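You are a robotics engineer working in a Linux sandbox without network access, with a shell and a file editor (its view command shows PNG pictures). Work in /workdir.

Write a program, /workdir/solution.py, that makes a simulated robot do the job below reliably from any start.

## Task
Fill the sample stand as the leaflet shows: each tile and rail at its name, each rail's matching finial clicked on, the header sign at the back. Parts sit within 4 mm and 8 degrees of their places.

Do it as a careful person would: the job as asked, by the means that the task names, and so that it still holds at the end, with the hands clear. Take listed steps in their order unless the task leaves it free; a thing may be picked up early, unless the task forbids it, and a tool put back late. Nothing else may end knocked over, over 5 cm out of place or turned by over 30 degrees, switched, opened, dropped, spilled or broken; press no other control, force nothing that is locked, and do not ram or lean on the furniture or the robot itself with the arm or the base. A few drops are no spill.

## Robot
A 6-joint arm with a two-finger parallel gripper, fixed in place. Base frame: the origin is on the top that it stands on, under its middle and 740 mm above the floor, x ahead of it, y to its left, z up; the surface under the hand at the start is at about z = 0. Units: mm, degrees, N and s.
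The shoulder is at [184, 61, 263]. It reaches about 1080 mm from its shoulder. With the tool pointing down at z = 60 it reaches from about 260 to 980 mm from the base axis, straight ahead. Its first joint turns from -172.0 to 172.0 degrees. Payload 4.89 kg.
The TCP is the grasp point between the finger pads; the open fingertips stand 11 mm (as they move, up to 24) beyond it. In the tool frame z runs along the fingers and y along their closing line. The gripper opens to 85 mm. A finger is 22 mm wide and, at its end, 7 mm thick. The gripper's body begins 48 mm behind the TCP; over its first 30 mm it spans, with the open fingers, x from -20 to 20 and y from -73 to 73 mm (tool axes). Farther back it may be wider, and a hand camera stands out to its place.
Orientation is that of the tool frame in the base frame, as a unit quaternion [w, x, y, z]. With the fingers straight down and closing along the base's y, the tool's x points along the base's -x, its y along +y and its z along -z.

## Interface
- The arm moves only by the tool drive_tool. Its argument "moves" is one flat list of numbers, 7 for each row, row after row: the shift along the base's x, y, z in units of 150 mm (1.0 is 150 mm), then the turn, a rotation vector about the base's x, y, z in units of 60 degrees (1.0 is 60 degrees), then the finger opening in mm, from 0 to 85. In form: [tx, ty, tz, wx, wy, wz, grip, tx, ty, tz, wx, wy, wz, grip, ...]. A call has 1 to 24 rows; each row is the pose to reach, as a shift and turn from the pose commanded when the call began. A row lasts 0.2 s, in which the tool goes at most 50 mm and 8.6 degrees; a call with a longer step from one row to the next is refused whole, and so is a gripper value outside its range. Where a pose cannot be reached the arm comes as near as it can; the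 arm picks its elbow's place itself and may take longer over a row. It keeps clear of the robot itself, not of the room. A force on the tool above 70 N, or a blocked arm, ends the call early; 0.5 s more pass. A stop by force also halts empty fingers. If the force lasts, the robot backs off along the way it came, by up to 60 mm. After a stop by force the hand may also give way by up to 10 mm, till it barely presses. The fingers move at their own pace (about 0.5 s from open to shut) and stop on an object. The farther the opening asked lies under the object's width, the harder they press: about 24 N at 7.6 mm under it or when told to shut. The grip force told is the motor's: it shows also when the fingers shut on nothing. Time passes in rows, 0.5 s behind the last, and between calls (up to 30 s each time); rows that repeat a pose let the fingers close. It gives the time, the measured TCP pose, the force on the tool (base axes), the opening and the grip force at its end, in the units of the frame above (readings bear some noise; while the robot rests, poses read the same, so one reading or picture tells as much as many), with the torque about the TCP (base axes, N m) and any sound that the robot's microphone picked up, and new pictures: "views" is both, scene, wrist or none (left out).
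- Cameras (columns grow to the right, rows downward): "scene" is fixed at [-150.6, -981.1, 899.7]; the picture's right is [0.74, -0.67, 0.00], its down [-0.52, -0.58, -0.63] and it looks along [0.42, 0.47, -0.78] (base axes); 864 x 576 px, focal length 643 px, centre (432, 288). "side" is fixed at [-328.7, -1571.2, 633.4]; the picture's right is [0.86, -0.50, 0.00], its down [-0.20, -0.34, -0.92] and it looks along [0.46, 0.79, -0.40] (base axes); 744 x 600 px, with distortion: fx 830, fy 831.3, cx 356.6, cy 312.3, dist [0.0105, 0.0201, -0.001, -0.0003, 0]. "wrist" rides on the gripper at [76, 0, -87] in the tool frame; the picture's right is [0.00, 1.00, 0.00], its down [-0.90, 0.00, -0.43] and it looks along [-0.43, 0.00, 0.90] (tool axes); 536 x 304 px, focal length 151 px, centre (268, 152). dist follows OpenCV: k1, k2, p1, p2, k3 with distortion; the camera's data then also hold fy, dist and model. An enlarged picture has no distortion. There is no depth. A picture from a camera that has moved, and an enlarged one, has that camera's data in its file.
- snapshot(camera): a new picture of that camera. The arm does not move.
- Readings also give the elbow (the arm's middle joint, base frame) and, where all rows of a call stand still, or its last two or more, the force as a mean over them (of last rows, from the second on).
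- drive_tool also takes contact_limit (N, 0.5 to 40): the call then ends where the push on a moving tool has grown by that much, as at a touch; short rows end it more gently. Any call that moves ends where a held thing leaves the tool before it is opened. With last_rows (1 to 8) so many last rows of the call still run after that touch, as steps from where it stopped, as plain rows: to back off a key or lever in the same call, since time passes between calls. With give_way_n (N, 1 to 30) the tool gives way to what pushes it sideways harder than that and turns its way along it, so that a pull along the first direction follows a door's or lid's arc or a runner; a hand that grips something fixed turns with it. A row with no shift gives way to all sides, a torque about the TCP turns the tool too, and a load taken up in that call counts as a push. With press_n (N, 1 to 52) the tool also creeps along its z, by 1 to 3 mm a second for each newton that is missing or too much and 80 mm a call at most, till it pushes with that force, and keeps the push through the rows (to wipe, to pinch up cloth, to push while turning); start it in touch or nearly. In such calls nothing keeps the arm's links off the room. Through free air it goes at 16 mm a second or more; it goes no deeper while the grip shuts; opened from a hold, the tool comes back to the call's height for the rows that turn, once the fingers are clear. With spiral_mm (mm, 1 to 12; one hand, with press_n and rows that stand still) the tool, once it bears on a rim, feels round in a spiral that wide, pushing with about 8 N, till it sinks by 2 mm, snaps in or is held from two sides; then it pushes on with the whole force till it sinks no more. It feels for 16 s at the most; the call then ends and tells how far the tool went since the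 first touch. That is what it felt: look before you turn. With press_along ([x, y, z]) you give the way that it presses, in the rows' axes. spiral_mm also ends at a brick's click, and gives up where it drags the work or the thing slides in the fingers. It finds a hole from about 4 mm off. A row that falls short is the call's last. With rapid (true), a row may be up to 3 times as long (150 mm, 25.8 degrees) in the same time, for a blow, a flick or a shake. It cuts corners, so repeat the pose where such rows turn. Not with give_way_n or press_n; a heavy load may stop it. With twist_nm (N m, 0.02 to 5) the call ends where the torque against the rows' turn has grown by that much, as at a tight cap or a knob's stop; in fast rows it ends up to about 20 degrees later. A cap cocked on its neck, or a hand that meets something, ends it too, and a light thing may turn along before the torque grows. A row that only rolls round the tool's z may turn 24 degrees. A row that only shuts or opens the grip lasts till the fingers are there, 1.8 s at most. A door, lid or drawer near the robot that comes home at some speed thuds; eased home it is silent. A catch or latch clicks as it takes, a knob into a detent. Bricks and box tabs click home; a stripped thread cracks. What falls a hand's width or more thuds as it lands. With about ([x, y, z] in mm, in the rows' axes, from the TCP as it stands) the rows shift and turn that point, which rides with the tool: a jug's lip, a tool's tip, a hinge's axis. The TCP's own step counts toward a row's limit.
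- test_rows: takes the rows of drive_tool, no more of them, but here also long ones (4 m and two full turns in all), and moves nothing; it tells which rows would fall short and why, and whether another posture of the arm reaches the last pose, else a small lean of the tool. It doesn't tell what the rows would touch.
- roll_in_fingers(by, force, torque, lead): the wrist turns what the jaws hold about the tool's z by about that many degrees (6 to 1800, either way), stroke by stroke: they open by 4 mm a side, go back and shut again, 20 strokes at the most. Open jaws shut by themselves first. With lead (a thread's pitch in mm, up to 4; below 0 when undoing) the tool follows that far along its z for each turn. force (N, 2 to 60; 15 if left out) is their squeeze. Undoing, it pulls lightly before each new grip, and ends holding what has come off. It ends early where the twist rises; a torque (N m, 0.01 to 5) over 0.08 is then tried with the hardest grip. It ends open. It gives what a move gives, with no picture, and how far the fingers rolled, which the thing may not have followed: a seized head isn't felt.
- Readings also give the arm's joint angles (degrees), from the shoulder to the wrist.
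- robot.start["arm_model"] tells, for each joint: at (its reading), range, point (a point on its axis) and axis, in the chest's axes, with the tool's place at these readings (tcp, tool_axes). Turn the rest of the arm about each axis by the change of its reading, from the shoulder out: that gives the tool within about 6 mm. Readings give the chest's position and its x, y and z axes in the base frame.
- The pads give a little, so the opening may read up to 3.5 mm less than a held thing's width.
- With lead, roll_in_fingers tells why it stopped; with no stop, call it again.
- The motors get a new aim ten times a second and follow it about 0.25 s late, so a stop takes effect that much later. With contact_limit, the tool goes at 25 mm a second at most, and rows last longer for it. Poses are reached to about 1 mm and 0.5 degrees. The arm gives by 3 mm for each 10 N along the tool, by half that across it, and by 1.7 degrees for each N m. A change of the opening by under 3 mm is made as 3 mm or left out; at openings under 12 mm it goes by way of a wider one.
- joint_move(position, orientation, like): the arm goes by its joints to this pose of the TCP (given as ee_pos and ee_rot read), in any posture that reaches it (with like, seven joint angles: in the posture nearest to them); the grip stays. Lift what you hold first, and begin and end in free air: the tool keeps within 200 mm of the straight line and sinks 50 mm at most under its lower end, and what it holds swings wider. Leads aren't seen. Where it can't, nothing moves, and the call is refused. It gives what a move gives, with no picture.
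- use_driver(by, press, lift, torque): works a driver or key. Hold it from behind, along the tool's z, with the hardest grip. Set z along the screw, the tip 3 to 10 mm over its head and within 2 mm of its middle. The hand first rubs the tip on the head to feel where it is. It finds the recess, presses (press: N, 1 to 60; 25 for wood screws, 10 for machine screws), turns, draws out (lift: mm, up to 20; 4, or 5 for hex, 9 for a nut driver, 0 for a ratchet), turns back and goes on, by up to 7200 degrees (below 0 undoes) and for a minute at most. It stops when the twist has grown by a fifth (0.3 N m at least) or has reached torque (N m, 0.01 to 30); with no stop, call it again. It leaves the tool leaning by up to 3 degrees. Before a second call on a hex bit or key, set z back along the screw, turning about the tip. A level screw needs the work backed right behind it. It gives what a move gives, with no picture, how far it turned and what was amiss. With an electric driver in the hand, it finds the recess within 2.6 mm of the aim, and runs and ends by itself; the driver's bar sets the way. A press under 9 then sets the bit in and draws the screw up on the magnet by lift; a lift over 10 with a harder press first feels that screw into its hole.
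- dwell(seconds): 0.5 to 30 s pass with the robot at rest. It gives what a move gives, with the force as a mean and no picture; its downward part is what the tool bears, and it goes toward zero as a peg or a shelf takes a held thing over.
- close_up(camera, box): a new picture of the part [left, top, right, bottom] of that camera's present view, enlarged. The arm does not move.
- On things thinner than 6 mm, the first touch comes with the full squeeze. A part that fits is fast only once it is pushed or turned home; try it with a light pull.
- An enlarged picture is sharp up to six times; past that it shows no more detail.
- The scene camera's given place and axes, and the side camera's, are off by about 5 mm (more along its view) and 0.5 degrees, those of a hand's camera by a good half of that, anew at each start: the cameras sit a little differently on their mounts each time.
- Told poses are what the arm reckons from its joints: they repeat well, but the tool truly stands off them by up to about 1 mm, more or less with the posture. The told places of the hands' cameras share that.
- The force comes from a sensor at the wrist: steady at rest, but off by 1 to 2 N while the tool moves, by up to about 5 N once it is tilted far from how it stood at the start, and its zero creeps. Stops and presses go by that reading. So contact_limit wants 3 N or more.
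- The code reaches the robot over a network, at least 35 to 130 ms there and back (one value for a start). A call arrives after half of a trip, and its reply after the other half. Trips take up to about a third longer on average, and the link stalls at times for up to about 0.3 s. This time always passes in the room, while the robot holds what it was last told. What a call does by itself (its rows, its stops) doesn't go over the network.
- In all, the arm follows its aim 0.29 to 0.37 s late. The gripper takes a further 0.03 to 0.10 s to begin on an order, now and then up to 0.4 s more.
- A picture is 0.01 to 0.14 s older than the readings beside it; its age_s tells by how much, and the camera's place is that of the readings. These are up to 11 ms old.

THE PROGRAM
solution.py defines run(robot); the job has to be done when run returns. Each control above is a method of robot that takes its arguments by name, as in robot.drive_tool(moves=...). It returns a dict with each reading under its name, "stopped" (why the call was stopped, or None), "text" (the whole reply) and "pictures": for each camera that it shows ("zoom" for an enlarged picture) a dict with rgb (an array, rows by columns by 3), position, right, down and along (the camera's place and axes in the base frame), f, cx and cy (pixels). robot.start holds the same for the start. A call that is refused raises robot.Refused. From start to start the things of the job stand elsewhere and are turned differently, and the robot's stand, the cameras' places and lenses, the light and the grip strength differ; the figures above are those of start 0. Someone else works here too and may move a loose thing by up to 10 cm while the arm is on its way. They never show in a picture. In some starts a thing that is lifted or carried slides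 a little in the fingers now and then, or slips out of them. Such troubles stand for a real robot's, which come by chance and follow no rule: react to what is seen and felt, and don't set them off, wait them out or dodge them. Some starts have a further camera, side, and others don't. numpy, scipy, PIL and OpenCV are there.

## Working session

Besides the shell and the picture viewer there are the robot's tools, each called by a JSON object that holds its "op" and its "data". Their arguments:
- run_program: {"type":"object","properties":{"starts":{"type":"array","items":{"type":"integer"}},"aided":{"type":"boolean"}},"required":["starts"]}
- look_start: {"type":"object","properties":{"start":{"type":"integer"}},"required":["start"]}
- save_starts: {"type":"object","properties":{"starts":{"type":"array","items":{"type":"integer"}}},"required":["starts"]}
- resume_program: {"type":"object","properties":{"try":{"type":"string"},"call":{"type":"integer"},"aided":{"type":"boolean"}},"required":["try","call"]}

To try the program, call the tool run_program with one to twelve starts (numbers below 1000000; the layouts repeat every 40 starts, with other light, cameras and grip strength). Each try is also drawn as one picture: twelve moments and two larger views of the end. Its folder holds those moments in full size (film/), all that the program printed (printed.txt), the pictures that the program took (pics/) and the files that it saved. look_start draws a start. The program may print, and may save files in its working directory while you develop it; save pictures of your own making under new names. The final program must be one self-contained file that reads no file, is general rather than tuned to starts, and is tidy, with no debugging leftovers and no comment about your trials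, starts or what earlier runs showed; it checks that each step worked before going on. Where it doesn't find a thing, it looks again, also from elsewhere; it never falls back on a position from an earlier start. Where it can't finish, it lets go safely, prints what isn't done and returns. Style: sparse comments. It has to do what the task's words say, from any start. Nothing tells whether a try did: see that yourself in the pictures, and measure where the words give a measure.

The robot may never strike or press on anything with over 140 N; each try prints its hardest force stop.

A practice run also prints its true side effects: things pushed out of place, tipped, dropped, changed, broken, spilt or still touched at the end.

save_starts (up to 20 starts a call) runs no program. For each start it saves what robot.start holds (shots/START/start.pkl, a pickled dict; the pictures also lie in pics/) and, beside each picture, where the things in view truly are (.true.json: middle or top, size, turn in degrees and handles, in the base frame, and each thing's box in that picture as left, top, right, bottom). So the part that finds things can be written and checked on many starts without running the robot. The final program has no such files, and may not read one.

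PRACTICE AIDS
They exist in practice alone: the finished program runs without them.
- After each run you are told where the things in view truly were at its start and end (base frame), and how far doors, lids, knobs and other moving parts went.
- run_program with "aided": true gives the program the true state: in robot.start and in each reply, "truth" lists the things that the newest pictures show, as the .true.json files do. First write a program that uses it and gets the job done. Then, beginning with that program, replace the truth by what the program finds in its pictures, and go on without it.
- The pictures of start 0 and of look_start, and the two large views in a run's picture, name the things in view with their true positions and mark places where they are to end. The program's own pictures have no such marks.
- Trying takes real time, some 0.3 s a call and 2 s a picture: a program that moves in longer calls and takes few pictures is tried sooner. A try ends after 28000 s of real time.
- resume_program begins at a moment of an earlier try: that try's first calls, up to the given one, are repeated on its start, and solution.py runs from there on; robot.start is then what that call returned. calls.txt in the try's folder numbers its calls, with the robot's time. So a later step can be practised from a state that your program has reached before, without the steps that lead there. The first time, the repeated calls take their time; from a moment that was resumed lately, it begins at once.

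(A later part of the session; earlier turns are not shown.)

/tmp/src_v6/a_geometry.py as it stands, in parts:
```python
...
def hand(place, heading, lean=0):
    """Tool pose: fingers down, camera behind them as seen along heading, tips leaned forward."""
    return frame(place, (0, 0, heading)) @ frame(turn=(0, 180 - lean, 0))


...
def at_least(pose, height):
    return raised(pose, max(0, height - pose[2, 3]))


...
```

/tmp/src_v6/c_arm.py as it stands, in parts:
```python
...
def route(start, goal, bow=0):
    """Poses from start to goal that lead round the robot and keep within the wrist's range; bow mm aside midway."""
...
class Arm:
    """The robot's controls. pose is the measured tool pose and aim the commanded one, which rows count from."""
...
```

{"op": "run_program", "data": {"starts": [68,69,70,71,72,73,77,78,90,96], "aided": true}}

```text
start 68: the program ran to its end; ended at 887 s after 551 calls; force stops 0; side effects: none; picture: runs/021_start68/film.png
truly, at the start (base frame, mm): sample stand middle [524.0, -311.0, 45.0], turned 177.0 degrees; blue enamel tile middle [777.0, -305.0, 47.0], turned 180.0 degrees; red enamel tile middle [873.0, -365.0, 47.0], turned 180.0 degrees; cream enamel tile middle [777.0, -245.0, 47.0], turned 180.0 degrees; green enamel tile middle [873.0, -245.0, 47.0], turned 180.0 degrees; black enamel tile middle [777.0, -365.0, 47.0], turned 180.0 degrees; yellow enamel tile middle [873.0, -305.0, 47.0], turned 180.0 degrees; header sign middle [825.0, -420.0, 49.0], turned 180.0 degrees; brass rail sample middle [230.0, -370.0, 56.0], turned -180.0 degrees; copper rail sample middle [175.0, -370.0, 56.0], turned -180.0 degrees; nickel rail sample middle [285.0, -370.0, 56.0], turned -180.0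 degrees; brass finial middle [58.0, -393.0, 16.0], turned 10.0 degrees; copper finial middle [312.0, -282.0, 25.0], turned -135.0 degrees; nickel finial middle [329.0, -127.0, 16.0], turned -34.0 degrees
truly, at the end (base frame, mm): sample stand middle [524.0, -311.0, 45.0], turned 177.0 degrees; blue enamel tile middle [652.0, -267.0, 46.0], turned 177.0 degrees; red enamel tile middle [582.0, -263.0, 46.0], turned 177.0 degrees; cream enamel tile middle [512.0, -260.0, 46.0], turned 177.0 degrees; green enamel tile middle [649.0, -322.0, 70.0], turned 177.0 degrees; black enamel tile middle [579.0, -319.0, 70.0], turned 177.0 degrees; yellow enamel tile middle [510.0, -315.0, 70.0], turned 177.0 degrees; header sign middle [577.0, -374.0, 112.0], turned 177.0 degrees; brass rail sample middle [412.0, -251.0, 55.0], turned 177.0 degrees; copper rail sample middle [410.0, -305.0, 55.0], turned 177.0 degrees; nickel rail sample middle [406.0, -359.0, 55.0], turned 176.0 degrees; brass finial middle [412.0, -251.0, 106.0], turned 70.0 degrees; copper finial middle [410.0, -305.0, 106.0], turned -119.0 degrees; nickel finial middle [406.0, -359.0, 106.0], turned -44.0 degrees; tile board middle [825.0, -320.0, 14.0], turned 180.0 degrees; rail board middle [230.0, -320.0, 15.0], turned -180.0 degrees
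nickel finial: it slipped out of the fingers (forced)
copper finial: it slipped out of the fingers (forced)
brass finial: it slipped out of the fingers (forced)
The stand is filled.
[887] END real 1115 cpu 196

start 69: the program ran to its end; ended at 740 s after 453 calls; force stops 0; side effects: none; picture: runs/021_start69/film.png
truly, at the start (base frame, mm): sample stand middle [528.0, -310.0, 45.0], turned -179.0 degrees; blue enamel tile middle [777.0, -305.0, 47.0], turned 180.0 degrees; red enamel tile middle [873.0, -365.0, 47.0], turned 180.0 degrees; cream enamel tile middle [777.0, -245.0, 47.0], turned 180.0 degrees; green enamel tile middle [873.0, -245.0, 47.0], turned 180.0 degrees; black enamel tile middle [777.0, -365.0, 47.0], turned 180.0 degrees; yellow enamel tile middle [873.0, -305.0, 47.0], turned 180.0 degrees; header sign middle [825.0, -420.0, 49.0], turned 180.0 degrees; brass rail sample middle [230.0, -370.0, 56.0], turned -180.0 degrees; copper rail sample middle [175.0, -370.0, 56.0], turned -180.0 degrees; nickel rail sample middle [285.0, -370.0, 56.0], turned -180.0 degrees; brass finial middle [137.0, -280.0, 25.0], turned -51.0 degrees; copper finial middle [318.0, -124.0, 16.0], turned 51.0 degrees; nickel finial middle [212.0, -278.0, 25.0], turned 115.0 degrees; stand leaflet middle [213.0, -550.0, 133.0], turned 178.0 degrees; rail board middle [230.0, -320.0, 15.0], turned 180.0 degrees
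truly, at the end (base frame, mm): sample stand middle [528.0, -310.0, 45.0], turned -179.0 degrees; blue enamel tile middle [653.0, -256.0, 46.0], turned -178.0 degrees; red enamel tile middle [582.0, -258.0, 46.0], turned -179.0 degrees; cream enamel tile middle [512.0, -260.0, 46.0], turned -179.0 degrees; green enamel tile middle [654.0, -311.0, 70.0], turned -179.0 degrees; black enamel tile middle [584.0, -313.0, 70.0], turned -179.0 degrees; yellow enamel tile middle [514.0, -314.0, 70.0], turned -179.0 degrees; header sign middle [585.0, -371.0, 112.0], turned -179.0 degrees; brass rail sample middle [412.0, -259.0, 55.0], turned -178.0 degrees; copper rail sample middle [414.0, -312.0, 55.0], turned -179.0 degrees; nickel rail sample middle [415.0, -366.0, 55.0], turned -179.0 degrees; brass finial middle [412.0, -259.0, 106.0], turned -27.0 degrees; copper finial middle [414.0, -312.0, 106.0], turned 30.0 degrees; nickel finial middle [415.0, -366.0, 106.0], turned 146.0 degrees; tile board middle [825.0, -320.0, 14.0], turned -180.0 degrees; rail board middle [230.0, -320.0, 15.0], turned 180.0 degrees
copper finial: it slipped out of the fingers (forced)
brass finial: it slipped out of the fingers (forced)
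brass finial: it slipped out of the fingers (forced)
The stand is filled.
[740] END real 953 cpu 161

start 70: the program ran to its end; ended at 830 s after 482 calls; force stops 0; side effects: none; picture: runs/021_start70/film.png
truly, at the start (base frame, mm): sample stand middle [517.0, -307.0, 45.0], turned -179.0 degrees; blue enamel tile middle [777.0, -305.0, 47.0], turned 180.0 degrees; red enamel tile middle [873.0, -365.0, 47.0], turned 180.0 degrees; cream enamel tile middle [777.0, -245.0, 47.0], turned 180.0 degrees; green enamel tile middle [873.0, -245.0, 47.0], turned 180.0 degrees; black enamel tile middle [777.0, -365.0, 47.0], turned 180.0 degrees; yellow enamel tile middle [873.0, -305.0, 47.0], turned 180.0 degrees; header sign middle [825.0, -420.0, 49.0], turned 180.0 degrees; brass rail sample middle [230.0, -370.0, 56.0], turned -180.0 degrees; copper rail sample middle [175.0, -370.0, 56.0], turned -180.0 degrees; nickel rail sample middle [285.0, -370.0, 56.0], turned -180.0 degrees; brass finial middle [90.0, -391.0, 16.0], turned -51.0 degrees; copper finial middle [371.0, -173.0, 16.0], turned 12.0 degrees; nickel finial middle [243.0, -146.0, 16.0], turned -69.0 degrees
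truly, at the end (base frame, mm): sample stand middle [516.0, -307.0, 45.0], turned -179.0 degrees; blue enamel tile middle [639.0, -253.0, 46.0], turned -178.0 degrees; red enamel tile middle [570.0, -255.0, 46.0], turned -179.0 degrees; cream enamel tile middle [500.0, -257.0, 46.0], turned -178.0 degrees; green enamel tile middle [642.0, -308.0, 70.0], turned -179.0 degrees; black enamel tile middle [571.0, -310.0, 70.0], turned -178.0 degrees; yellow enamel tile middle [502.0, -312.0, 70.0], turned -179.0 degrees; header sign middle [573.0, -366.0, 112.0], turned -178.0 degrees; brass rail sample middle [400.0, -256.0, 55.0], turned -178.0 degrees; copper rail sample middle [401.0, -310.0, 55.0], turned -179.0 degrees; nickel rail sample middle [402.0, -364.0, 55.0], turned -179.0 degrees; brass finial middle [400.0, -256.0, 106.0], turned 44.0 degrees; copper finial middle [401.0, -310.0, 106.0], turned -11.0 degrees; nickel finial middle [402.0, -364.0, 106.0], turned -73.0 degrees; tile board middle [825.0, -320.0, 14.0], turned -180.0 degrees; rail board middle [230.0, -320.0, 15.0], turned -180.0 degrees
copper finial: it slipped out of the fingers (forced)
brass finial: it slipped out of the fingers (forced)
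brass finial: it slipped out of the fingers (forced)
The stand is filled.
[830] END real 1039 cpu 181

start 71: the program ran to its end; ended at 963 s after 632 calls; force stops 0; side effects: none; picture: runs/021_start71/film.png
truly, at the start (base frame, mm): sample stand middle [520.0, -300.0, 45.0], turned -180.0 degrees; blue enamel tile middle [777.0, -305.0, 47.0], turned 180.0 degrees; red enamel tile middle [873.0, -365.0, 47.0], turned 180.0 degrees; cream enamel tile middle [777.0, -245.0, 47.0], turned 180.0 degrees; green enamel tile middle [873.0, -245.0, 47.0], turned 180.0 degrees; black enamel tile middle [777.0, -365.0, 47.0], turned 180.0 degrees; yellow enamel tile middle [873.0, -305.0, 47.0], turned 180.0 degrees; header sign middle [825.0, -420.0, 49.0], turned 180.0 degrees; brass rail sample middle [230.0, -370.0, 56.0], turned -180.0 degrees; copper rail sample middle [175.0, -370.0, 56.0], turned -180.0 degrees; nickel rail sample middle [285.0, -370.0, 56.0], turned -180.0 degrees; brass finial middle [59.0, -343.0, 16.0], turned 36.0 degrees; copper finial middle [318.0, -251.0, 25.0], turned 121.0 degrees; nickel finial middle [239.0, -243.0, 25.0], turned -129.0 degrees; stand leaflet middle [267.0, -559.0, 133.0], turned -178.0 degrees; rail board middle [230.0, -320.0, 15.0], turned 180.0 degrees
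truly, at the end (base frame, mm): sample stand middle [520.0, -300.0, 45.0], turned -180.0 degrees; blue enamel tile middle [645.0, -249.0, 46.0], turned 179.0 degrees; red enamel tile middle [575.0, -249.0, 46.0], turned 179.0 degrees; cream enamel tile middle [505.0, -249.0, 46.0], turned 180.0 degrees; green enamel tile middle [645.0, -304.0, 70.0], turned 180.0 degrees; black enamel tile middle [575.0, -304.0, 70.0], turned -180.0 degrees; yellow enamel tile middle [505.0, -304.0, 70.0], turned 180.0 degrees; header sign middle [576.0, -360.0, 112.0], turned -180.0 degrees; brass rail sample middle [405.0, -246.0, 55.0], turned 180.0 degrees; copper rail sample middle [405.0, -300.0, 55.0], turned 180.0 degrees; nickel rail sample middle [405.0, -354.0, 55.0], turned -179.0 degrees; brass finial middle [405.0, -246.0, 106.0], turned 53.0 degrees; copper finial middle [405.0, -300.0, 106.0], turned 135.0 degrees; nickel finial middle [405.0, -354.0, 106.0], turned -109.0 degrees; tile board middle [825.0, -320.0, 14.0], turned 180.0 degrees; rail board middle [230.0, -320.0, 15.0], turned 180.0 degrees
nickel finial: it slipped out of the fingers (forced)
copper finial: it slipped out of the fingers (forced)
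copper finial: it is not where it was
brass finial: it slipped out of the fingers (forced)
The stand is filled.
[963] END real 1164 cpu 216

start 72: the program ran to its end; ended at 1004 s after 559 calls; force stops 0; side effects: none; picture: runs/021_start72/film.png
truly, at the start (base frame, mm): sample stand middle [520.0, -313.0, 45.0], turned -179.0 degrees; blue enamel tile middle [774.0, -318.0, 47.0], turned 180.0 degrees; red enamel tile middle [870.0, -378.0, 47.0], turned 180.0 degrees; cream enamel tile middle [774.0, -258.0, 47.0], turned 180.0 degrees; green enamel tile middle [870.0, -258.0, 47.0], turned 180.0 degrees; black enamel tile middle [774.0, -378.0, 47.0], turned 180.0 degrees; yellow enamel tile middle [870.0, -318.0, 47.0], turned 180.0 degrees; header sign middle [822.0, -433.0, 49.0], turned 180.0 degrees; brass rail sample middle [230.0, -370.0, 56.0], turned -180.0 degrees; copper rail sample middle [175.0, -370.0, 56.0], turned -180.0 degrees; nickel rail sample middle [285.0, -370.0, 56.0], turned -180.0 degrees; brass finial middle [148.0, -292.0, 25.0], turned -57.0 degrees; copper finial middle [297.0, -251.0, 25.0], turned 71.0 degrees; nickel finial middle [311.0, -84.0, 16.0], turned 25.0 degrees; stand leaflet middle [273.0, -557.0, 133.0], turned 179.0 degrees; rail board middle [230.0, -320.0, 15.0], turned 180.0 degrees
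truly, at the end (base frame, mm): sample stand middle [520.0, -313.0, 45.0], turned -179.0 degrees; blue enamel tile middle [644.0, -259.0, 46.0], turned -179.0 degrees; red enamel tile middle [575.0, -260.0, 46.0], turned -179.0 degrees; cream enamel tile middle [505.0, -262.0, 46.0], turned -179.0 degrees; green enamel tile middle [646.0, -314.0, 70.0], turned -179.0 degrees; black enamel tile middle [575.0, -316.0, 70.0], turned -180.0 degrees; yellow enamel tile middle [506.0, -317.0, 70.0], turned -179.0 degrees; header sign middle [577.0, -371.0, 112.0], turned -179.0 degrees; brass rail sample middle [404.0, -260.0, 55.0], turned -179.0 degrees; copper rail sample middle [405.0, -314.0, 55.0], turned -179.0 degrees; nickel rail sample middle [406.0, -368.0, 55.0], turned -180.0 degrees; brass finial middle [404.0, -260.0, 106.0], turned -32.0 degrees; copper finial middle [405.0, -314.0, 106.0], turned 90.0 degrees; nickel finial middle [406.0, -368.0, 106.0], turned 19.0 degrees; stand leaflet middle [273.0, -557.0, 133.0], turned 179.0 degrees; rail board middle [230.0, -320.0, 15.0], turned -180.0 degrees
copper finial: it slipped out of the fingers (forced)
copper finial: it slipped out of the fingers (forced)
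brass finial: it slipped out of the fingers (forced)
The stand is filled.
[1004] END real 1160 cpu 211

start 73: the program ran to its end; ended at 2948 s after 1559 calls; force stops 0; side effects: none; picture: runs/021_start73/film.png
truly, at the start (base frame, mm): sample stand middle [524.0, -310.0, 45.0], turned -178.0 degrees; blue enamel tile middle [777.0, -305.0, 47.0], turned 180.0 degrees; red enamel tile middle [873.0, -365.0, 47.0], turned 180.0 degrees; cream enamel tile middle [777.0, -245.0, 47.0], turned 180.0 degrees; green enamel tile middle [873.0, -245.0, 47.0], turned 180.0 degrees; black enamel tile middle [777.0, -365.0, 47.0], turned 180.0 degrees; yellow enamel tile middle [873.0, -305.0, 47.0], turned 180.0 degrees; header sign middle [825.0, -420.0, 49.0], turned 180.0 degrees; brass rail sample middle [230.0, -370.0, 56.0], turned -180.0 degrees; copper rail sample middle [175.0, -370.0, 56.0], turned -180.0 degrees; nickel rail sample middle [285.0, -370.0, 56.0], turned -180.0 degrees; brass finial middle [69.0, -379.0, 16.0], turned -4.0 degrees; copper finial middle [322.0, -290.0, 25.0], turned 15.0 degrees; nickel finial middle [257.0, -227.0, 25.0], turned 58.0 degrees; rail board middle [230.0, -320.0, 15.0], turned 180.0 degrees; stand leaflet middle [230.0, -563.0, 133.0], turned -177.0 degrees
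truly, at the end (base frame, mm): sample stand middle [524.0, -310.0, 45.0], turned -178.0 degrees; blue enamel tile middle [647.0, -254.0, 46.0], turned -178.0 degrees; red enamel tile middle [577.0, -257.0, 46.0], turned -178.0 degrees; cream enamel tile middle [507.0, -260.0, 46.0], turned -178.0 degrees; green enamel tile middle [649.0, -309.0, 70.0], turned -178.0 degrees; black enamel tile middle [579.0, -312.0, 70.0], turned -178.0 degrees; yellow enamel tile middle [510.0, -315.0, 70.0], turned -178.0 degrees; header sign middle [582.0, -367.0, 112.0], turned -178.0 degrees; brass rail sample middle [407.0, -260.0, 55.0], turned -166.0 degrees; copper rail sample middle [409.0, -314.0, 55.0], turned -143.0 degrees; nickel rail sample middle [411.0, -368.0, 55.0], turned -176.0 degrees; brass finial middle [407.0, -260.0, 106.0], turned -122.0 degrees; copper finial middle [409.0, -314.0, 106.0], turned 15.0 degrees; nickel finial middle [411.0, -368.0, 106.0], turned 77.0 degrees; tile board middle [825.0, -320.0, 14.0], turned -180.0 degrees; rail board middle [230.0, -320.0, 15.0], turned 180.0 degrees
header sign: it slipped out of the fingers
copper finial: it slipped out of the fingers (forced)
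copper finial: it slipped out of the fingers (forced)
copper finial: it slipped out of the fingers
copper finial: it does not go in
copper finial: it does not go in
copper finial: it slipped out of the fingers
copper finial: the fingers did not get hold of it
copper finial: the fingers did not get hold of it
copper finial: the fingers did not get hold of it
copper finial: the fingers did not get hold of it
copper finial: the fingers did not get hold of it
copper finial: the fingers did not get hold of it
brass finial: it slipped out of the fingers (forced)
copper rail: there is no way to its place
copper finial: it is not to be found
Not in place: copper finial
[2947] END real 2492 cpu 884

start 77: the program ran to its end; ended at 1277 s after 1891 calls; force stops 0; side effects: none; picture: runs/021_start77/film.png
truly, at the start (base frame, mm): sample stand middle [470.0, -300.0, 45.0], turned -180.0 degrees; blue enamel tile middle [720.0, -316.0, 47.0], turned 177.0 degrees; red enamel tile middle [813.0, -380.0, 47.0], turned 177.0 degrees; cream enamel tile middle [722.0, -256.0, 47.0], turned 177.0 degrees; green enamel tile middle [818.0, -260.0, 47.0], turned 177.0 degrees; black enamel tile middle [717.0, -376.0, 47.0], turned 177.0 degrees; yellow enamel tile middle [816.0, -320.0, 47.0], turned 177.0 degrees; header sign middle [762.0, -433.0, 49.0], turned 177.0 degrees; brass rail sample middle [180.0, -370.0, 56.0], turned -180.0 degrees; copper rail sample middle [125.0, -370.0, 56.0], turned -180.0 degrees; nickel rail sample middle [235.0, -370.0, 56.0], turned -180.0 degrees; brass finial middle [-18.0, -320.0, 16.0], turned 112.0 degrees; copper finial middle [244.0, -227.0, 25.0], turned -109.0 degrees; nickel finial middle [183.0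, -228.0, 25.0], turned 127.0 degrees; stand leaflet middle [220.0, -561.0, 133.0], turned -176.0 degrees; rail board middle [180.0, -320.0, 15.0], turned 180.0 degrees
truly, at the end (base frame, mm): sample stand middle [470.0, -300.0, 45.0], turned -180.0 degrees; blue enamel tile middle [595.0, -249.0, 46.0], turned 180.0 degrees; red enamel tile middle [525.0, -249.0, 46.0], turned 180.0 degrees; cream enamel tile middle [455.0, -249.0, 46.0], turned -180.0 degrees; green enamel tile middle [595.0, -304.0, 70.0], turned -180.0 degrees; black enamel tile middle [525.0, -304.0, 70.0], turned -180.0 degrees; yellow enamel tile middle [455.0, -304.0, 70.0], turned -180.0 degrees; header sign middle [526.0, -362.0, 112.0], turned -180.0 degrees; brass rail sample middle [355.0, -246.0, 55.0], turned 180.0 degrees; copper rail sample middle [355.0, -300.0, 55.0], turned 178.0 degrees; nickel rail sample middle [355.0, -354.0, 55.0], turned -179.0 degrees; brass finial middle [-18.0, -320.0, 16.0], turned 112.0 degrees; copper finial middle [355.0, -300.0, 106.0], turned -101.0 degrees; nickel finial middle [355.0, -354.0, 106.0], turned 161.0 degrees; rail board middle [180.0, -320.0, 15.0], turned -180.0 degrees; stand leaflet middle [220.0, -561.0, 133.0], turned -176.0 degrees
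copper finial: it slipped out of the fingers (forced)
brass finial: it is not to be found
brass finial: it is not to be found
brass finial: it is not to be found
Not in place: brass finial
[1277] END real 1492 cpu 260

start 78: the program ran to its end; ended at 853 s after 498 calls; force stops 0; side effects: none; picture: runs/021_start78/film.png
truly, at the start (base frame, mm): sample stand middle [311.0, -483.0, 45.0], turned -90.0 degrees; blue enamel tile middle [305.0, -223.0, 47.0], turned -90.0 degrees; red enamel tile middle [365.0, -127.0, 47.0], turned -90.0 degrees; cream enamel tile middle [245.0, -223.0, 47.0], turned -90.0 degrees; green enamel tile middle [245.0, -127.0, 47.0], turned -90.0 degrees; black enamel tile middle [365.0, -223.0, 47.0], turned -90.0 degrees; yellow enamel tile middle [305.0, -127.0, 47.0], turned -90.0 degrees; header sign middle [420.0, -175.0, 49.0], turned -90.0 degrees; brass rail sample middle [370.0, -770.0, 56.0], turned -90.0 degrees; copper rail sample middle [370.0, -825.0, 56.0], turned -90.0 degrees; nickel rail sample middle [370.0, -715.0, 56.0], turned -90.0 degrees; brass finial middle [175.0, -808.0, 16.0], turned -65.0 degrees; copper finial middle [176.0, -753.0, 16.0], turned -136.0 degrees; nickel finial middle [275.0, -770.0, 25.0], turned 90.0 degrees
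truly, at the end (base frame, mm): sample stand middle [311.0, -483.0, 45.0], turned -90.0 degrees; blue enamel tile middle [262.0, -358.0, 46.0], turned -91.0 degrees; red enamel tile middle [261.0, -428.0, 46.0], turned -90.0 degrees; cream enamel tile middle [260.0, -498.0, 46.0], turned -91.0 degrees; green enamel tile middle [316.0, -359.0, 70.0], turned -90.0 degrees; black enamel tile middle [316.0, -429.0, 70.0], turned -90.0 degrees; yellow enamel tile middle [315.0, -498.0, 70.0], turned -90.0 degrees; header sign middle [371.0, -429.0, 112.0], turned -90.0 degrees; brass rail sample middle [256.0, -597.0, 55.0], turned -89.0 degrees; copper rail sample middle [310.0, -598.0, 55.0], turned -90.0 degrees; nickel rail sample middle [364.0, -598.0, 55.0], turned -91.0 degrees; brass finial middle [256.0, -597.0, 106.0], turned -79.0 degrees; copper finial middle [310.0, -598.0, 106.0], turned -104.0 degrees; nickel finial middle [364.0, -598.0, 106.0], turned 63.0 degrees; tile board middle [320.0, -175.0, 14.0], turned -90.0 degrees; rail board middle [320.0, -770.0, 15.0], turned -90.0 degrees
nickel finial: it slipped out of the fingers (forced)
copper finial: it slipped out of the fingers (forced)
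brass finial: it slipped out of the fingers (forced)
The stand is filled.
[853] END real 1080 cpu 194

start 90: the program ran to its end; ended at 1484 s after 796 calls; force stops 0; side effects: none; picture: runs/021_start90/film.png
truly, at the start (base frame, mm): sample stand middle [308.0, -483.0, 45.0], turned -89.0 degrees; blue enamel tile middle [305.0, -223.0, 47.0], turned -90.0 degrees; red enamel tile middle [365.0, -127.0, 47.0], turned -90.0 degrees; cream enamel tile middle [245.0, -223.0, 47.0], turned -90.0 degrees; green enamel tile middle [245.0, -127.0, 47.0], turned -90.0 degrees; black enamel tile middle [365.0, -223.0, 47.0], turned -90.0 degrees; yellow enamel tile middle [305.0, -127.0, 47.0], turned -90.0 degrees; header sign middle [420.0, -175.0, 49.0], turned -90.0 degrees; brass rail sample middle [370.0, -770.0, 56.0], turned -90.0 degrees; copper rail sample middle [370.0, -825.0, 56.0], turned -90.0 degrees; nickel rail sample middle [370.0, -715.0, 56.0], turned -90.0 degrees; brass finial middle [275.0, -825.0, 25.0], turned 90.0 degrees; copper finial middle [169.0, -727.0, 16.0], turned 164.0 degrees; nickel finial middle [275.0, -770.0, 25.0], turned 90.0 degrees
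truly, at the end (base frame, mm): sample stand middle [308.0, -484.0, 45.0], turned -89.0 degrees; blue enamel tile middle [256.0, -359.0, 46.0], turned -89.0 degrees; red enamel tile middle [256.0, -430.0, 46.0], turned -89.0 degrees; cream enamel tile middle [257.0, -499.0, 46.0], turned -90.0 degrees; green enamel tile middle [310.0, -359.0, 70.0], turned -89.0 degrees; black enamel tile middle [311.0, -429.0, 70.0], turned -89.0 degrees; yellow enamel tile middle [312.0, -498.0, 70.0], turned -89.0 degrees; header sign middle [367.0, -428.0, 112.0], turned -89.0 degrees; brass rail sample middle [255.0, -599.0, 55.0], turned -89.0 degrees; copper rail sample middle [309.0, -598.0, 55.0], turned -88.0 degrees; nickel rail sample middle [363.0, -598.0, 55.0], turned -87.0 degrees; brass finial middle [255.0, -599.0, 106.0], turned 78.0 degrees; copper finial middle [309.0, -598.0, 106.0], turned 177.0 degrees; nickel finial middle [363.0, -598.0, 106.0], turned 166.0 degrees; tile board middle [320.0, -175.0, 14.0], turned -90.0 degrees; rail board middle [320.0, -770.0, 15.0], turned -90.0 degrees
nickel finial: it is not where it was
nickel finial: it slipped out of the fingers (forced)
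nickel finial: it slipped out of the fingers (forced)
brass finial: it slipped out of the fingers (forced)
The stand is filled.
[1484] END real 1538 cpu 396

start 96: the program ran to its end; ended at 1018 s after 576 calls; force stops 0; side effects: none; picture: runs/021_start96/film.png
truly, at the start (base frame, mm): sample stand middle [300.0, -480.0, 45.0], turned -90.0 degrees; blue enamel tile middle [305.0, -223.0, 47.0], turned -90.0 degrees; red enamel tile middle [365.0, -127.0, 47.0], turned -90.0 degrees; cream enamel tile middle [245.0, -223.0, 47.0], turned -90.0 degrees; green enamel tile middle [245.0, -127.0, 47.0], turned -90.0 degrees; black enamel tile middle [365.0, -223.0, 47.0], turned -90.0 degrees; yellow enamel tile middle [305.0, -127.0, 47.0], turned -90.0 degrees; header sign middle [420.0, -175.0, 49.0], turned -90.0 degrees; brass rail sample middle [370.0, -770.0, 56.0], turned -90.0 degrees; copper rail sample middle [370.0, -825.0, 56.0], turned -90.0 degrees; nickel rail sample middle [370.0, -715.0, 56.0], turned -90.0 degrees; brass finial middle [281.0, -936.0, 16.0], turned 0.0 degrees; copper finial middle [177.0, -734.0, 16.0], turned 137.0 degrees; nickel finial middle [275.0, -770.0, 25.0], turned 90.0 degrees; rail board middle [320.0, -770.0, 15.0], turned -90.0 degrees
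truly, at the end (base frame, mm): sample stand middle [300.0, -480.0, 45.0], turned -90.0 degrees; blue enamel tile middle [249.0, -355.0, 46.0], turned -90.0 degrees; red enamel tile middle [249.0, -425.0, 46.0], turned -90.0 degrees; cream enamel tile middle [249.0, -495.0, 46.0], turned -90.0 degrees; green enamel tile middle [304.0, -355.0, 70.0], turned -90.0 degrees; black enamel tile middle [304.0, -425.0, 70.0], turned -90.0 degrees; yellow enamel tile middle [304.0, -495.0, 70.0], turned -90.0 degrees; header sign middle [360.0, -424.0, 112.0], turned -90.0 degrees; brass rail sample middle [246.0, -594.0, 55.0], turned -89.0 degrees; copper rail sample middle [300.0, -595.0, 55.0], turned -90.0 degrees; nickel rail sample middle [354.0, -594.0, 55.0], turned -90.0 degrees; brass finial middle [246.0, -594.0, 106.0], turned 24.0 degrees; copper finial middle [300.0, -595.0, 106.0], turned 38.0 degrees; nickel finial middle [354.0, -594.0, 106.0], turned 80.0 degrees; rail board middle [320.0, -770.0, 15.0], turned -90.0 degrees; stand leaflet middle [551.0, -775.0, 133.0], turned -96.0 degrees
nickel finial: it slipped out of the fingers (forced)
copper finial: it slipped out of the fingers (forced)
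brass finial: it slipped out of the fingers (forced)
The stand is filled.
[1018] END real 1175 cpu 217
```

```bash
cd /workdir; grep -n "" runs/021_start77/trace.txt | grep -v " fit " | sed -n '/plan copper finial/,$p' | cut -c1-170 | awk '!/^[0-9]+:     [0-9-]/' | tail -50; cat dev/show.py
```

```text
299:[879] sits nickel finial nickel rail True [0.16 0.   0.  ] yaw 0.0 up [ 0.71 -0.57] 1.00 TRUE [355.0, -354.0, 106.0] yaw 161.0 tilt 0
301:[879] sits brass rail stand True [-0.2   0.25  0.  ] yaw 0.0 up [ 0.08 -0.32] 1.00 TRUE [355.0, -246.0, 55.0] yaw 180.0 tilt 0
303:[879] sits blue tile stand True [0.14 0.04 0.  ] yaw -0.3 up [-0.75  0.52] 1.00 TRUE [595.0, -249.0, 46.0] yaw 180.0 tilt 0
305:[879] sits red tile stand True [-0.17 -0.3   0.  ] yaw -0.0 up [0.69 0.25] 1.00 TRUE [525.0, -249.0, 46.0] yaw 180.0 tilt 0
307:[879] sits cream tile stand True [ 0.07 -0.24  0.  ] yaw 0.1 up [0.31 0.61] 1.00 TRUE [455.0, -249.0, 46.0] yaw -180.0 tilt 0
309:[879] sits green tile stand True [0.14 0.02 0.  ] yaw -0.2 up [-0.58  0.42] 1.00 TRUE [595.0, -304.0, 70.0] yaw -180.0 tilt 0
311:[879] sits black tile stand True [0.06 0.17 0.  ] yaw -0.2 up [-0.39 -0.34] 1.00 TRUE [525.0, -304.0, 70.0] yaw -180.0 tilt 0
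313:[879] sits yellow tile stand True [-0.07 -0.01  0.  ] yaw 0.1 up [0.04 0.85] 1.00 TRUE [455.0, -304.0, 70.0] yaw -180.0 tilt 0
315:[879] sits header sign stand True [0.28 0.04 0.  ] yaw -0.4 up [-0.19  0.71] 1.00 TRUE [526.0, -362.0, 112.0] yaw -180.0 tilt 4
316:[905] scan brass finial 115 [ -19.54 -319.39    0.  ] 240 TRUE [-18.0, -320.0, 16.0] yaw 112.0 tilt 0 
322:     kept 1
323:[946] scan brass finial 118 [ 266.05 -154.05    0.  ] 240 TRUE [-18.0, -320.0, 16.0] yaw 112.0 tilt 0 
329:     kept 0
330:[977] scan brass finial 121 [ 266.44 -484.05    0.  ] 240 TRUE [-18.0, -320.0, 16.0] yaw 112.0 tilt 0 
336:     kept 0
337:[1019] scan brass finial 126 [ -19.54 -319.39    0.  ] 240 TRUE [-18.0, -320.0, 16.0] yaw 112.0 tilt 0 
343:     kept 1
344:brass finial: it is not to be found
348:[1037] sits copper finial copper rail True [0.25 0.22 0.  ] yaw 0.0 up [-0.41  0.02] 1.00 TRUE [355.0, -300.0, 106.0] yaw -101.0 tilt 0
351:[1060] sits nickel finial nickel rail True [ 0.62 -0.34  0.  ] yaw -0.0 up [-0.54 -0.1 ] 1.00 TRUE [355.0, -354.0, 106.0] yaw 161.0 tilt 0
353:[1060] sits brass rail stand True [-0.19  0.12  0.  ] yaw 0.0 up [ 0.06 -0.13] 1.00 TRUE [355.0, -246.0, 55.0] yaw 180.0 tilt 0
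355:[1060] sits blue tile stand True [ 0.04 -0.07  0.  ] yaw -0.3 up [-0.4   0.64] 1.00 TRUE [595.0, -249.0, 46.0] yaw 180.0 tilt 0
357:[1060] sits red tile stand True [-0.15 -0.22  0.  ] yaw -0.0 up [0.46 0.37] 1.00 TRUE [525.0, -249.0, 46.0] yaw 180.0 tilt 0
359:[1060] sits cream tile stand True [ 0.1  -0.09  0.  ] yaw 0.0 up [0.34 0.47] 1.00 TRUE [455.0, -249.0, 46.0] yaw -180.0 tilt 0
361:[1060] sits green tile stand True [0.13 0.08 0.  ] yaw -0.2 up [-0.53  0.26] 1.00 TRUE [595.0, -304.0, 70.0] yaw -180.0 tilt 0
363:[1060] sits black tile stand True [-0.21  0.02  0.  ] yaw -0.1 up [ 0.5  -0.11] 1.00 TRUE [525.0, -304.0, 70.0] yaw -180.0 tilt 0
365:[1060] sits yellow tile stand True [0.03 0.05 0.  ] yaw 0.0 up [-0.01  0.75] 1.00 TRUE [455.0, -304.0, 70.0] yaw -180.0 tilt 0
367:[1060] sits header sign stand True [0.36 0.09 0.  ] yaw -0.3 up [-0.12  0.27] 1.00 TRUE [526.0, -362.0, 112.0] yaw -180.0 tilt 4
368:[1084] scan brass finial 135 [ -19.54 -319.39    0.  ] 240 TRUE [-18.0, -320.0, 16.0] yaw 112.0 tilt 0 
374:     kept 1
375:[1124] scan brass finial 138 [ 265.93 -153.85    0.  ] 240 TRUE [-18.0, -320.0, 16.0] yaw 112.0 tilt 0 
381:     kept 0
382:[1156] scan brass finial 141 [ 266.56 -483.85    0.  ] 240 TRUE [-18.0, -320.0, 16.0] yaw 112.0 tilt 0 
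388:     kept 1
404:[1182] examine brass finial 0.0 144 merit 0.42 sup 0.39 [ 465.48 -275.86   51.29] [ 0.    0.84 -0.54] TRUE [-18.0, -320.0, 16.0] yaw 112.0 tilt 0
405:[1234] scan brass finial 149 [ -19.54 -319.39    0.  ] 240 TRUE [-18.0, -320.0, 16.0] yaw 112.0 tilt 0 
411:     kept 1
412:brass finial: it is not to be found
416:[1252] sits copper finial copper rail True [0.25 0.14 0.  ] yaw -0.0 up [-0.65 -0.1 ] 1.00 TRUE [355.0, -300.0, 106.0] yaw -101.0 tilt 0
419:[1275] sits nickel finial nickel rail True [ 0.47 -0.33  0.  ] yaw 0.0 up [-0.38  0.02] 1.00 TRUE [355.0, -354.0, 106.0] yaw 161.0 tilt 0
421:[1275] sits brass rail stand True [-0.15  0.28  0.  ] yaw -0.0 up [-0.03 -0.22] 1.00 TRUE [355.0, -246.0, 55.0] yaw 180.0 tilt 0
423:[1275] sits blue tile stand True [0.08 0.03 0.  ] yaw -0.3 up [-0.38  0.48] 1.00 TRUE [595.0, -249.0, 46.0] yaw 180.0 tilt 0
425:[1275] sits red tile stand True [-0.04 -0.29  0.  ] yaw -0.1 up [0.46 0.24] 1.00 TRUE [525.0, -249.0, 46.0] yaw 180.0 tilt 0
427:[1275] sits cream tile stand True [ 0.09 -0.07  0.  ] yaw 0.0 up [0.25 0.46] 1.00 TRUE [455.0, -249.0, 46.0] yaw -180.0 tilt 0
429:[1275] sits green tile stand True [0.13 0.05 0.  ] yaw -0.2 up [-0.6   0.35] 1.00 TRUE [595.0, -304.0, 70.0] yaw -180.0 tilt 0
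431:[1275] sits black tile stand True [0.03 0.11 0.  ] yaw -0.2 up [-0.35  0.06] 1.00 TRUE [525.0, -304.0, 70.0] yaw -180.0 tilt 0
433:[1275] sits yellow tile stand True [0.03 0.06 0.  ] yaw 0.0 up [-0.19  0.74] 1.00 TRUE [455.0, -304.0, 70.0] yaw -180.0 tilt 0
435:[1275] sits header sign stand True [0.33 0.08 0.  ] yaw -0.4 up [-0.13  0.37] 1.00 TRUE [526.0, -362.0, 112.0] yaw -180.0 tilt 4
436:Not in place: brass finial
437:[1277] END real 1492 cpu 260
exec(open('/workdir/dev/lib.py').read())
L=load(sys.argv[1]); ims=[]; width=int(sys.argv[2])
for i in map(int,sys.argv[3:]):
    e=L[i]; v=getview(e); fits={n:Thing(n,globals()[s],p) for n,s,p,m in e['fits']}
    if e['fits']: v.mount.pose=e['fits'][-1][3]
    others=[fits.get(t.name,t) for t in getthings(e)]
    ims.append(overlay(v,fits.values(),min(width/v.size[0],width*.6/v.size[1]),others,f"{i} {e['who']}"))
mont(ims,cols=max(1,1700//width))
```

View /workdir/runs/021_start77/film.png

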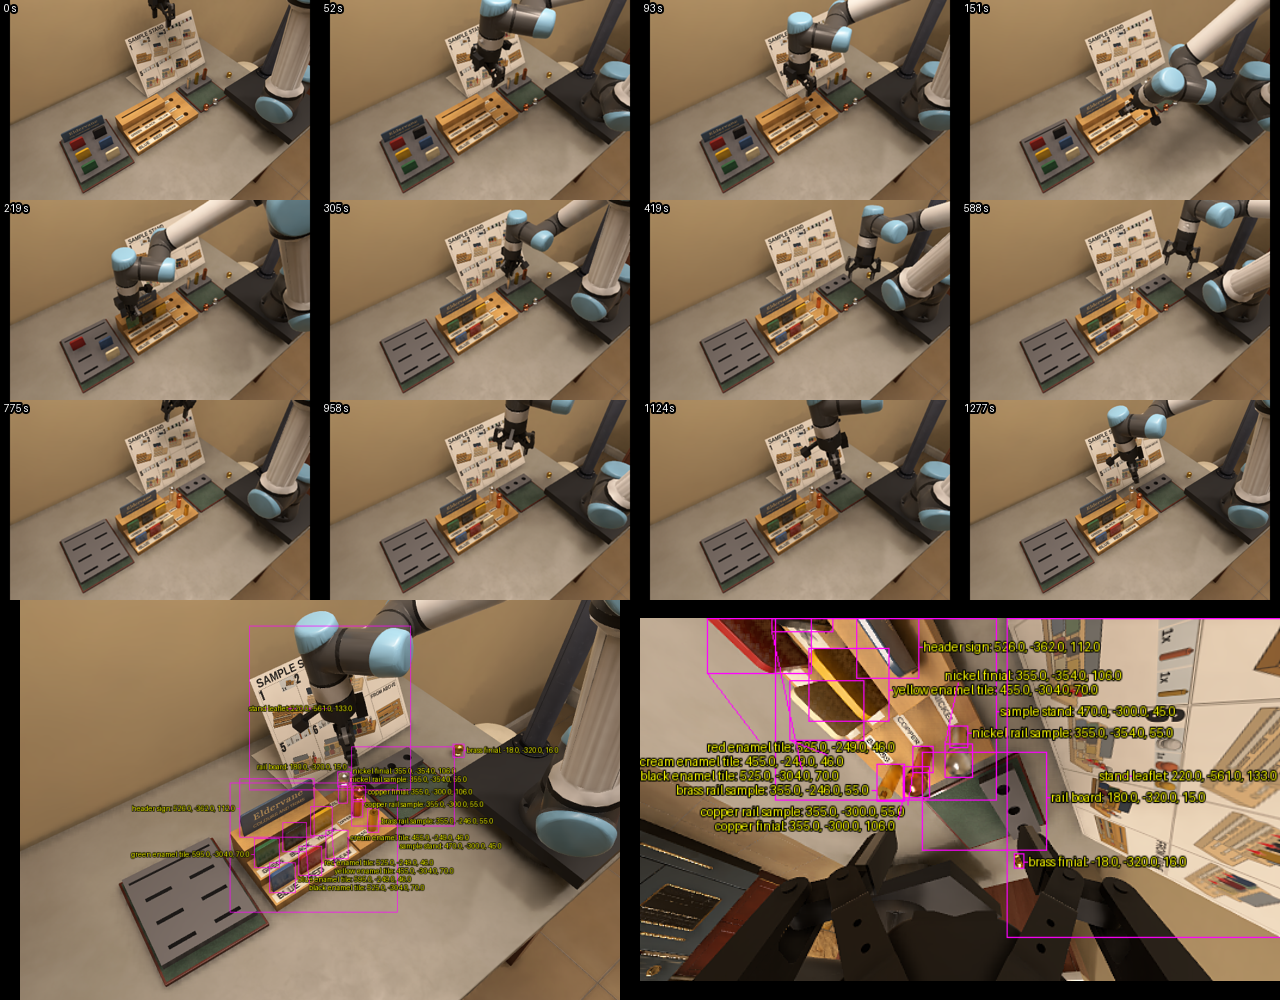

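```bash
cd /workdir; grep -n "" runs/021_start77/trace.txt | sed -n '235,292p' | grep -v " fit " | cut -c1-170 | head -40; grep -n "" runs/021_start77/calls.txt | awk -F' ' '{print}' | sed -n '400,470p' | cut -c1-160
```

```text
243:[662] sight copper finial True over seat [-0.93  0.3  37.13] yaw 0.1 up [-0.4   0.18] 1.00 lean [ 0.28  0.07 -0.  ] roll -4
244:[666]   stop: stopped in row 12: the force on the tool changed by as much  [ 355.5 -300.4  123.9] F [-1.5  0.3  1.8] o 26.3
245:[666] sunk to 1.6
246:[668]   HEARD snap F [-1.9  1.2 15.7]
248:[671] sits copper finial copper rail True [0.28 0.13 0.  ] yaw -0.0 up [-0.46 -0.13] 1.00 TRUE [355.0, -300.0, 106.0] yaw -101.0 tilt 0
249:[705] scan brass finial 95 [ -19.54 -319.39    0.  ] 240 TRUE [-18.0, -320.0, 16.0] yaw 112.0 tilt 0 
250:     1.12 [ -19.84 -319.1    16.73] [-0.  0.  1.] 
251:     0.58 [ 212.93 -412.28   25.66] [0. 0. 1.] 
252:     0.54 [ 132.13 -412.15   24.71] [ 0. -0.  1.] 
253:     0.52 [ 180.69 -411.51   23.83] [ 0. -0.  1.] 
254:     0.50 [  -4.93 -326.03   18.37] [-0. -0.  1.] 
255:     kept 1
256:[746] scan brass finial 98 [ 266.21 -154.32    0.  ] 240 TRUE [-18.0, -320.0, 16.0] yaw 112.0 tilt 0 
257:     0.57 [ 434.25 -283.55   66.88] [-0.  0.  1.] 
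258:     0.56 [ 434.65 -230.8    42.35] [-0.  0.  1.] 
259:     0.55 [ 376.15 -242.23   50.03] [ 0. -0.  1.] 
260:     0.54 [ 402.44 -240.83   51.15] [0. 0. 1.] 
261:     0.54 [ 400.37 -345.33   51.59] [-0. -0.  1.] 
262:     kept 0
263:[779] scan brass finial 101 [ 266.29 -484.32    0.  ] 240 TRUE [-18.0, -320.0, 16.0] yaw 112.0 tilt 0 
264:     0.70 [ 482.7  -278.16   65.29] [-0.  0.  1.] 
265:     0.63 [ 420.52 -293.03   64.19] [-0.  0.  1.] 
266:     0.56 [ 382.13 -355.51   53.29] [-0.  0.  1.] 
267:     0.54 [ 373.55 -250.19   52.96] [-0.  0.  1.] 
268:     0.54 [ 249.38 -411.11   25.38] [0. 0. 1.] 
269:     kept 1
285:[806] examine brass finial 0.0 104 merit 0.41 sup 0.43 [ 460.67 -295.95   54.17] [ 0.   -0.97 -0.26] TRUE [-18.0, -320.0, 16.0] yaw 112.0 tilt 0
286:[861] scan brass finial 109 [ -19.54 -319.39    0.  ] 240 TRUE [-18.0, -320.0, 16.0] yaw 112.0 tilt 0 
287:     1.17 [ -19.17 -319.     17.57] [-0.  0.  1.] 
288:     0.59 [ 209.93 -412.04   25.04] [-0. -0.  1.] 
289:     0.53 [  -5.27 -328.86   22.03] [-0.  0.  1.] 
290:     0.53 [ 107.26 -409.29   22.24] [-0.  0.  1.] 
291:     0.51 [ 185.74 -411.69   24.82] [0. 0. 1.] 
292:     kept 1
400:400 671.9 s test_rows
401:401 672.0 s test_rows
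402:402 672.1 s test_rows
403:403 672.1 s test_rows
404:404 672.2 s test_rows
405:405 672.3 s test_rows
406:406 672.3 s test_rows
407:407 672.4 s test_rows
408:408 672.5 s test_rows
409:409 672.8 s test_rows
410:410 672.8 s test_rows
411:411 672.9 s test_rows
412:412 673.0 s test_rows
413:413 673.1 s test_rows
414:414 673.1 s test_rows
415:415 673.2 s test_rows
416:416 673.3 s test_rows
417:417 673.3 s test_rows
418:418 673.4 s test_rows
419:419 673.5 s test_rows
420:420 673.6 s test_rows
421:421 673.7 s test_rows
422:422 673.8 s test_rows
423:423 673.8 s test_rows
424:424 673.9 s test_rows
425:425 674.0 s test_rows
426:426 674.0 s test_rows
427:427 674.1 s test_rows
428:428 674.2 s test_rows
429:429 674.3 s test_rows
430:430 674.4 s test_rows
431:431 674.5 s test_rows
432:432 674.6 s test_rows
433:433 674.6 s test_rows
434:434 674.7 s test_rows
435:435 674.8 s test_rows
436:436 674.8 s test_rows
437:437 674.9 s test_rows
438:438 675.0 s test_rows
439:439 675.1 s test_rows
440:440 675.1 s test_rows
441:441 675.2 s test_rows
442:442 675.3 s test_rows
443:443 675.4 s test_rows
444:444 675.4 s test_rows
445:445 675.5 s test_rows
446:446 676.0 s test_rows
447:447 676.1 s test_rows
448:448 676.1 s test_rows
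449:449 676.2 s test_rows
450:450 676.3 s test_rows
451:451 676.4 s test_rows
452:452 676.9 s test_rows
453:453 680.5 s drive_tool
454:454 683.8 s drive_tool
455:455 685.4 s drive_tool
456:456 685.4 s close_up
457:457 685.9 s test_rows
458:458 686.0 s test_rows
459:459 686.0 s test_rows
460:460 686.1 s test_rows
461:461 686.2 s test_rows
462:462 686.3 s test_rows
463:463 686.3 s test_rows
464:464 686.4 s test_rows
465:465 686.5 s test_rows
466:466 686.6 s test_rows
467:467 686.6 s test_rows
468:468 686.7 s test_rows
469:469 686.8 s test_rows
470:470 686.9 s test_rows
```

```bash
cd /workdir; cat src/a_geometry.py src/b_vision.py src/c_arm.py > solution.py; cat >> solution.py <<'E'

def run(robot):
    arm = Arm(robot)
    print(robot.start['joint angles'], robot.start['ee_pos'])
    seen = set()
    for x, y in ((-18, -320), (-18, -360), (20, -320), (-60, -330), (-60,-400), (60,-300)):
        for z in (30, 70, 130, 200, 300):
            out = ''
            for h in range(0, 360, 30):
                goal = hand((x, y, z), h)
                path = route(at_least(arm.aim, 200), at_least(goal, 200)) + [goal]
                text = str(robot.test_rows(moves=arm.rows(path))['text'])
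                rows = re.search(r'would fall short: row ([\d, ]+)', text)
                rows = [int(r) for r in re.findall(r'\d+', rows[1])] if rows else []
                out += f" {h}:{'ok' if not rows else 'way' if 10 not in rows else 'X'}"
                key = re.sub(r'[\d,. ]+', ' ', text)
                if key not in seen:
                    seen.add(key); print('   ', (x, y, z, h), text[:600])
            print(x, y, z, out)
E
```

```text
(no output)
```

{"op": "resume_program", "data": {"try": "021_start77", "call": 399, "aided": true}}

```text
start 77: the program crashed; ended at 672 s after 0 calls; force stops 0; side effects: none; picture: runs/022_start77/film.png
truly, at the start (base frame, mm): sample stand middle [470.0, -300.0, 45.0], turned -180.0 degrees; blue enamel tile middle [720.0, -316.0, 47.0], turned 177.0 degrees; red enamel tile middle [813.0, -380.0, 47.0], turned 177.0 degrees; cream enamel tile middle [722.0, -256.0, 47.0], turned 177.0 degrees; green enamel tile middle [818.0, -260.0, 47.0], turned 177.0 degrees; black enamel tile middle [717.0, -376.0, 47.0], turned 177.0 degrees; yellow enamel tile middle [816.0, -320.0, 47.0], turned 177.0 degrees; header sign middle [762.0, -433.0, 49.0], turned 177.0 degrees; brass rail sample middle [180.0, -370.0, 56.0], turned -180.0 degrees; copper rail sample middle [125.0, -370.0, 56.0], turned -180.0 degrees; nickel rail sample middle [235.0, -370.0, 56.0], turned -180.0 degrees; brass finial middle [-18.0, -320.0, 16.0], turned 112.0 degrees; copper finial middle [244.0, -227.0, 25.0], turned -109.0 degrees; nickel finial middle [183.0, -228.0, 25.0], turned 127.0 degrees; stand leaflet middle [220.0, -561.0, 133.0], turned -176.0 degrees; rail board middle [180.0, -320.0,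 15.0], turned 180.0 degrees
truly, at the end (base frame, mm): sample stand middle [470.0, -300.0, 45.0], turned -180.0 degrees; blue enamel tile middle [595.0, -249.0, 46.0], turned 180.0 degrees; red enamel tile middle [525.0, -249.0, 46.0], turned 180.0 degrees; cream enamel tile middle [455.0, -249.0, 46.0], turned -180.0 degrees; green enamel tile middle [595.0, -304.0, 70.0], turned -180.0 degrees; black enamel tile middle [525.0, -304.0, 70.0], turned -180.0 degrees; yellow enamel tile middle [455.0, -304.0, 70.0], turned -180.0 degrees; header sign middle [526.0, -362.0, 112.0], turned -180.0 degrees; brass rail sample middle [355.0, -246.0, 55.0], turned 180.0 degrees; copper rail sample middle [355.0, -300.0, 55.0], turned 178.0 degrees; nickel rail sample middle [355.0, -354.0, 55.0], turned -179.0 degrees; brass finial middle [-18.0, -320.0, 16.0], turned 112.0 degrees; copper finial middle [355.0, -300.0, 106.0], turned -101.0 degrees; nickel finial middle [355.0, -354.0, 106.0], turned 161.0 degrees; rail board middle [180.0, -320.0, 15.0], turned -180.0 degrees; stand leaflet middle [220.0, -561.0, 133.0], turned -176.0 degrees
Traceback (most recent call last):
  File "solution.py", line 1020, in run
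    arm = Arm(robot)
  File "solution.py", line 926, in __init__
    self.cameras = {name: robot.start['pictures'][name] for name in ('wrist', 'scene')}
                          ~~~~~~~~~~~~~~~~~~~~~~~^^^^^^
KeyError: 'wrist'
```

```bash
cd /workdir; sed -i "s/^    arm = Arm(robot)$/    robot.start = robot.drive_tool(moves=[0,0,0,0,0,0,34], views='both'); arm = Arm(robot)/" solution.py; tail -22 solution.py | head -5
```

```text
        middle = np.clip((low + high) / 2, half, size - half)
        reply = self.robot.close_up(camera=camera, box=[float(v) for v in (*middle - half, *middle + half)])
        return self.view(reply['pictures']['zoom'], camera)

def run(robot):
```

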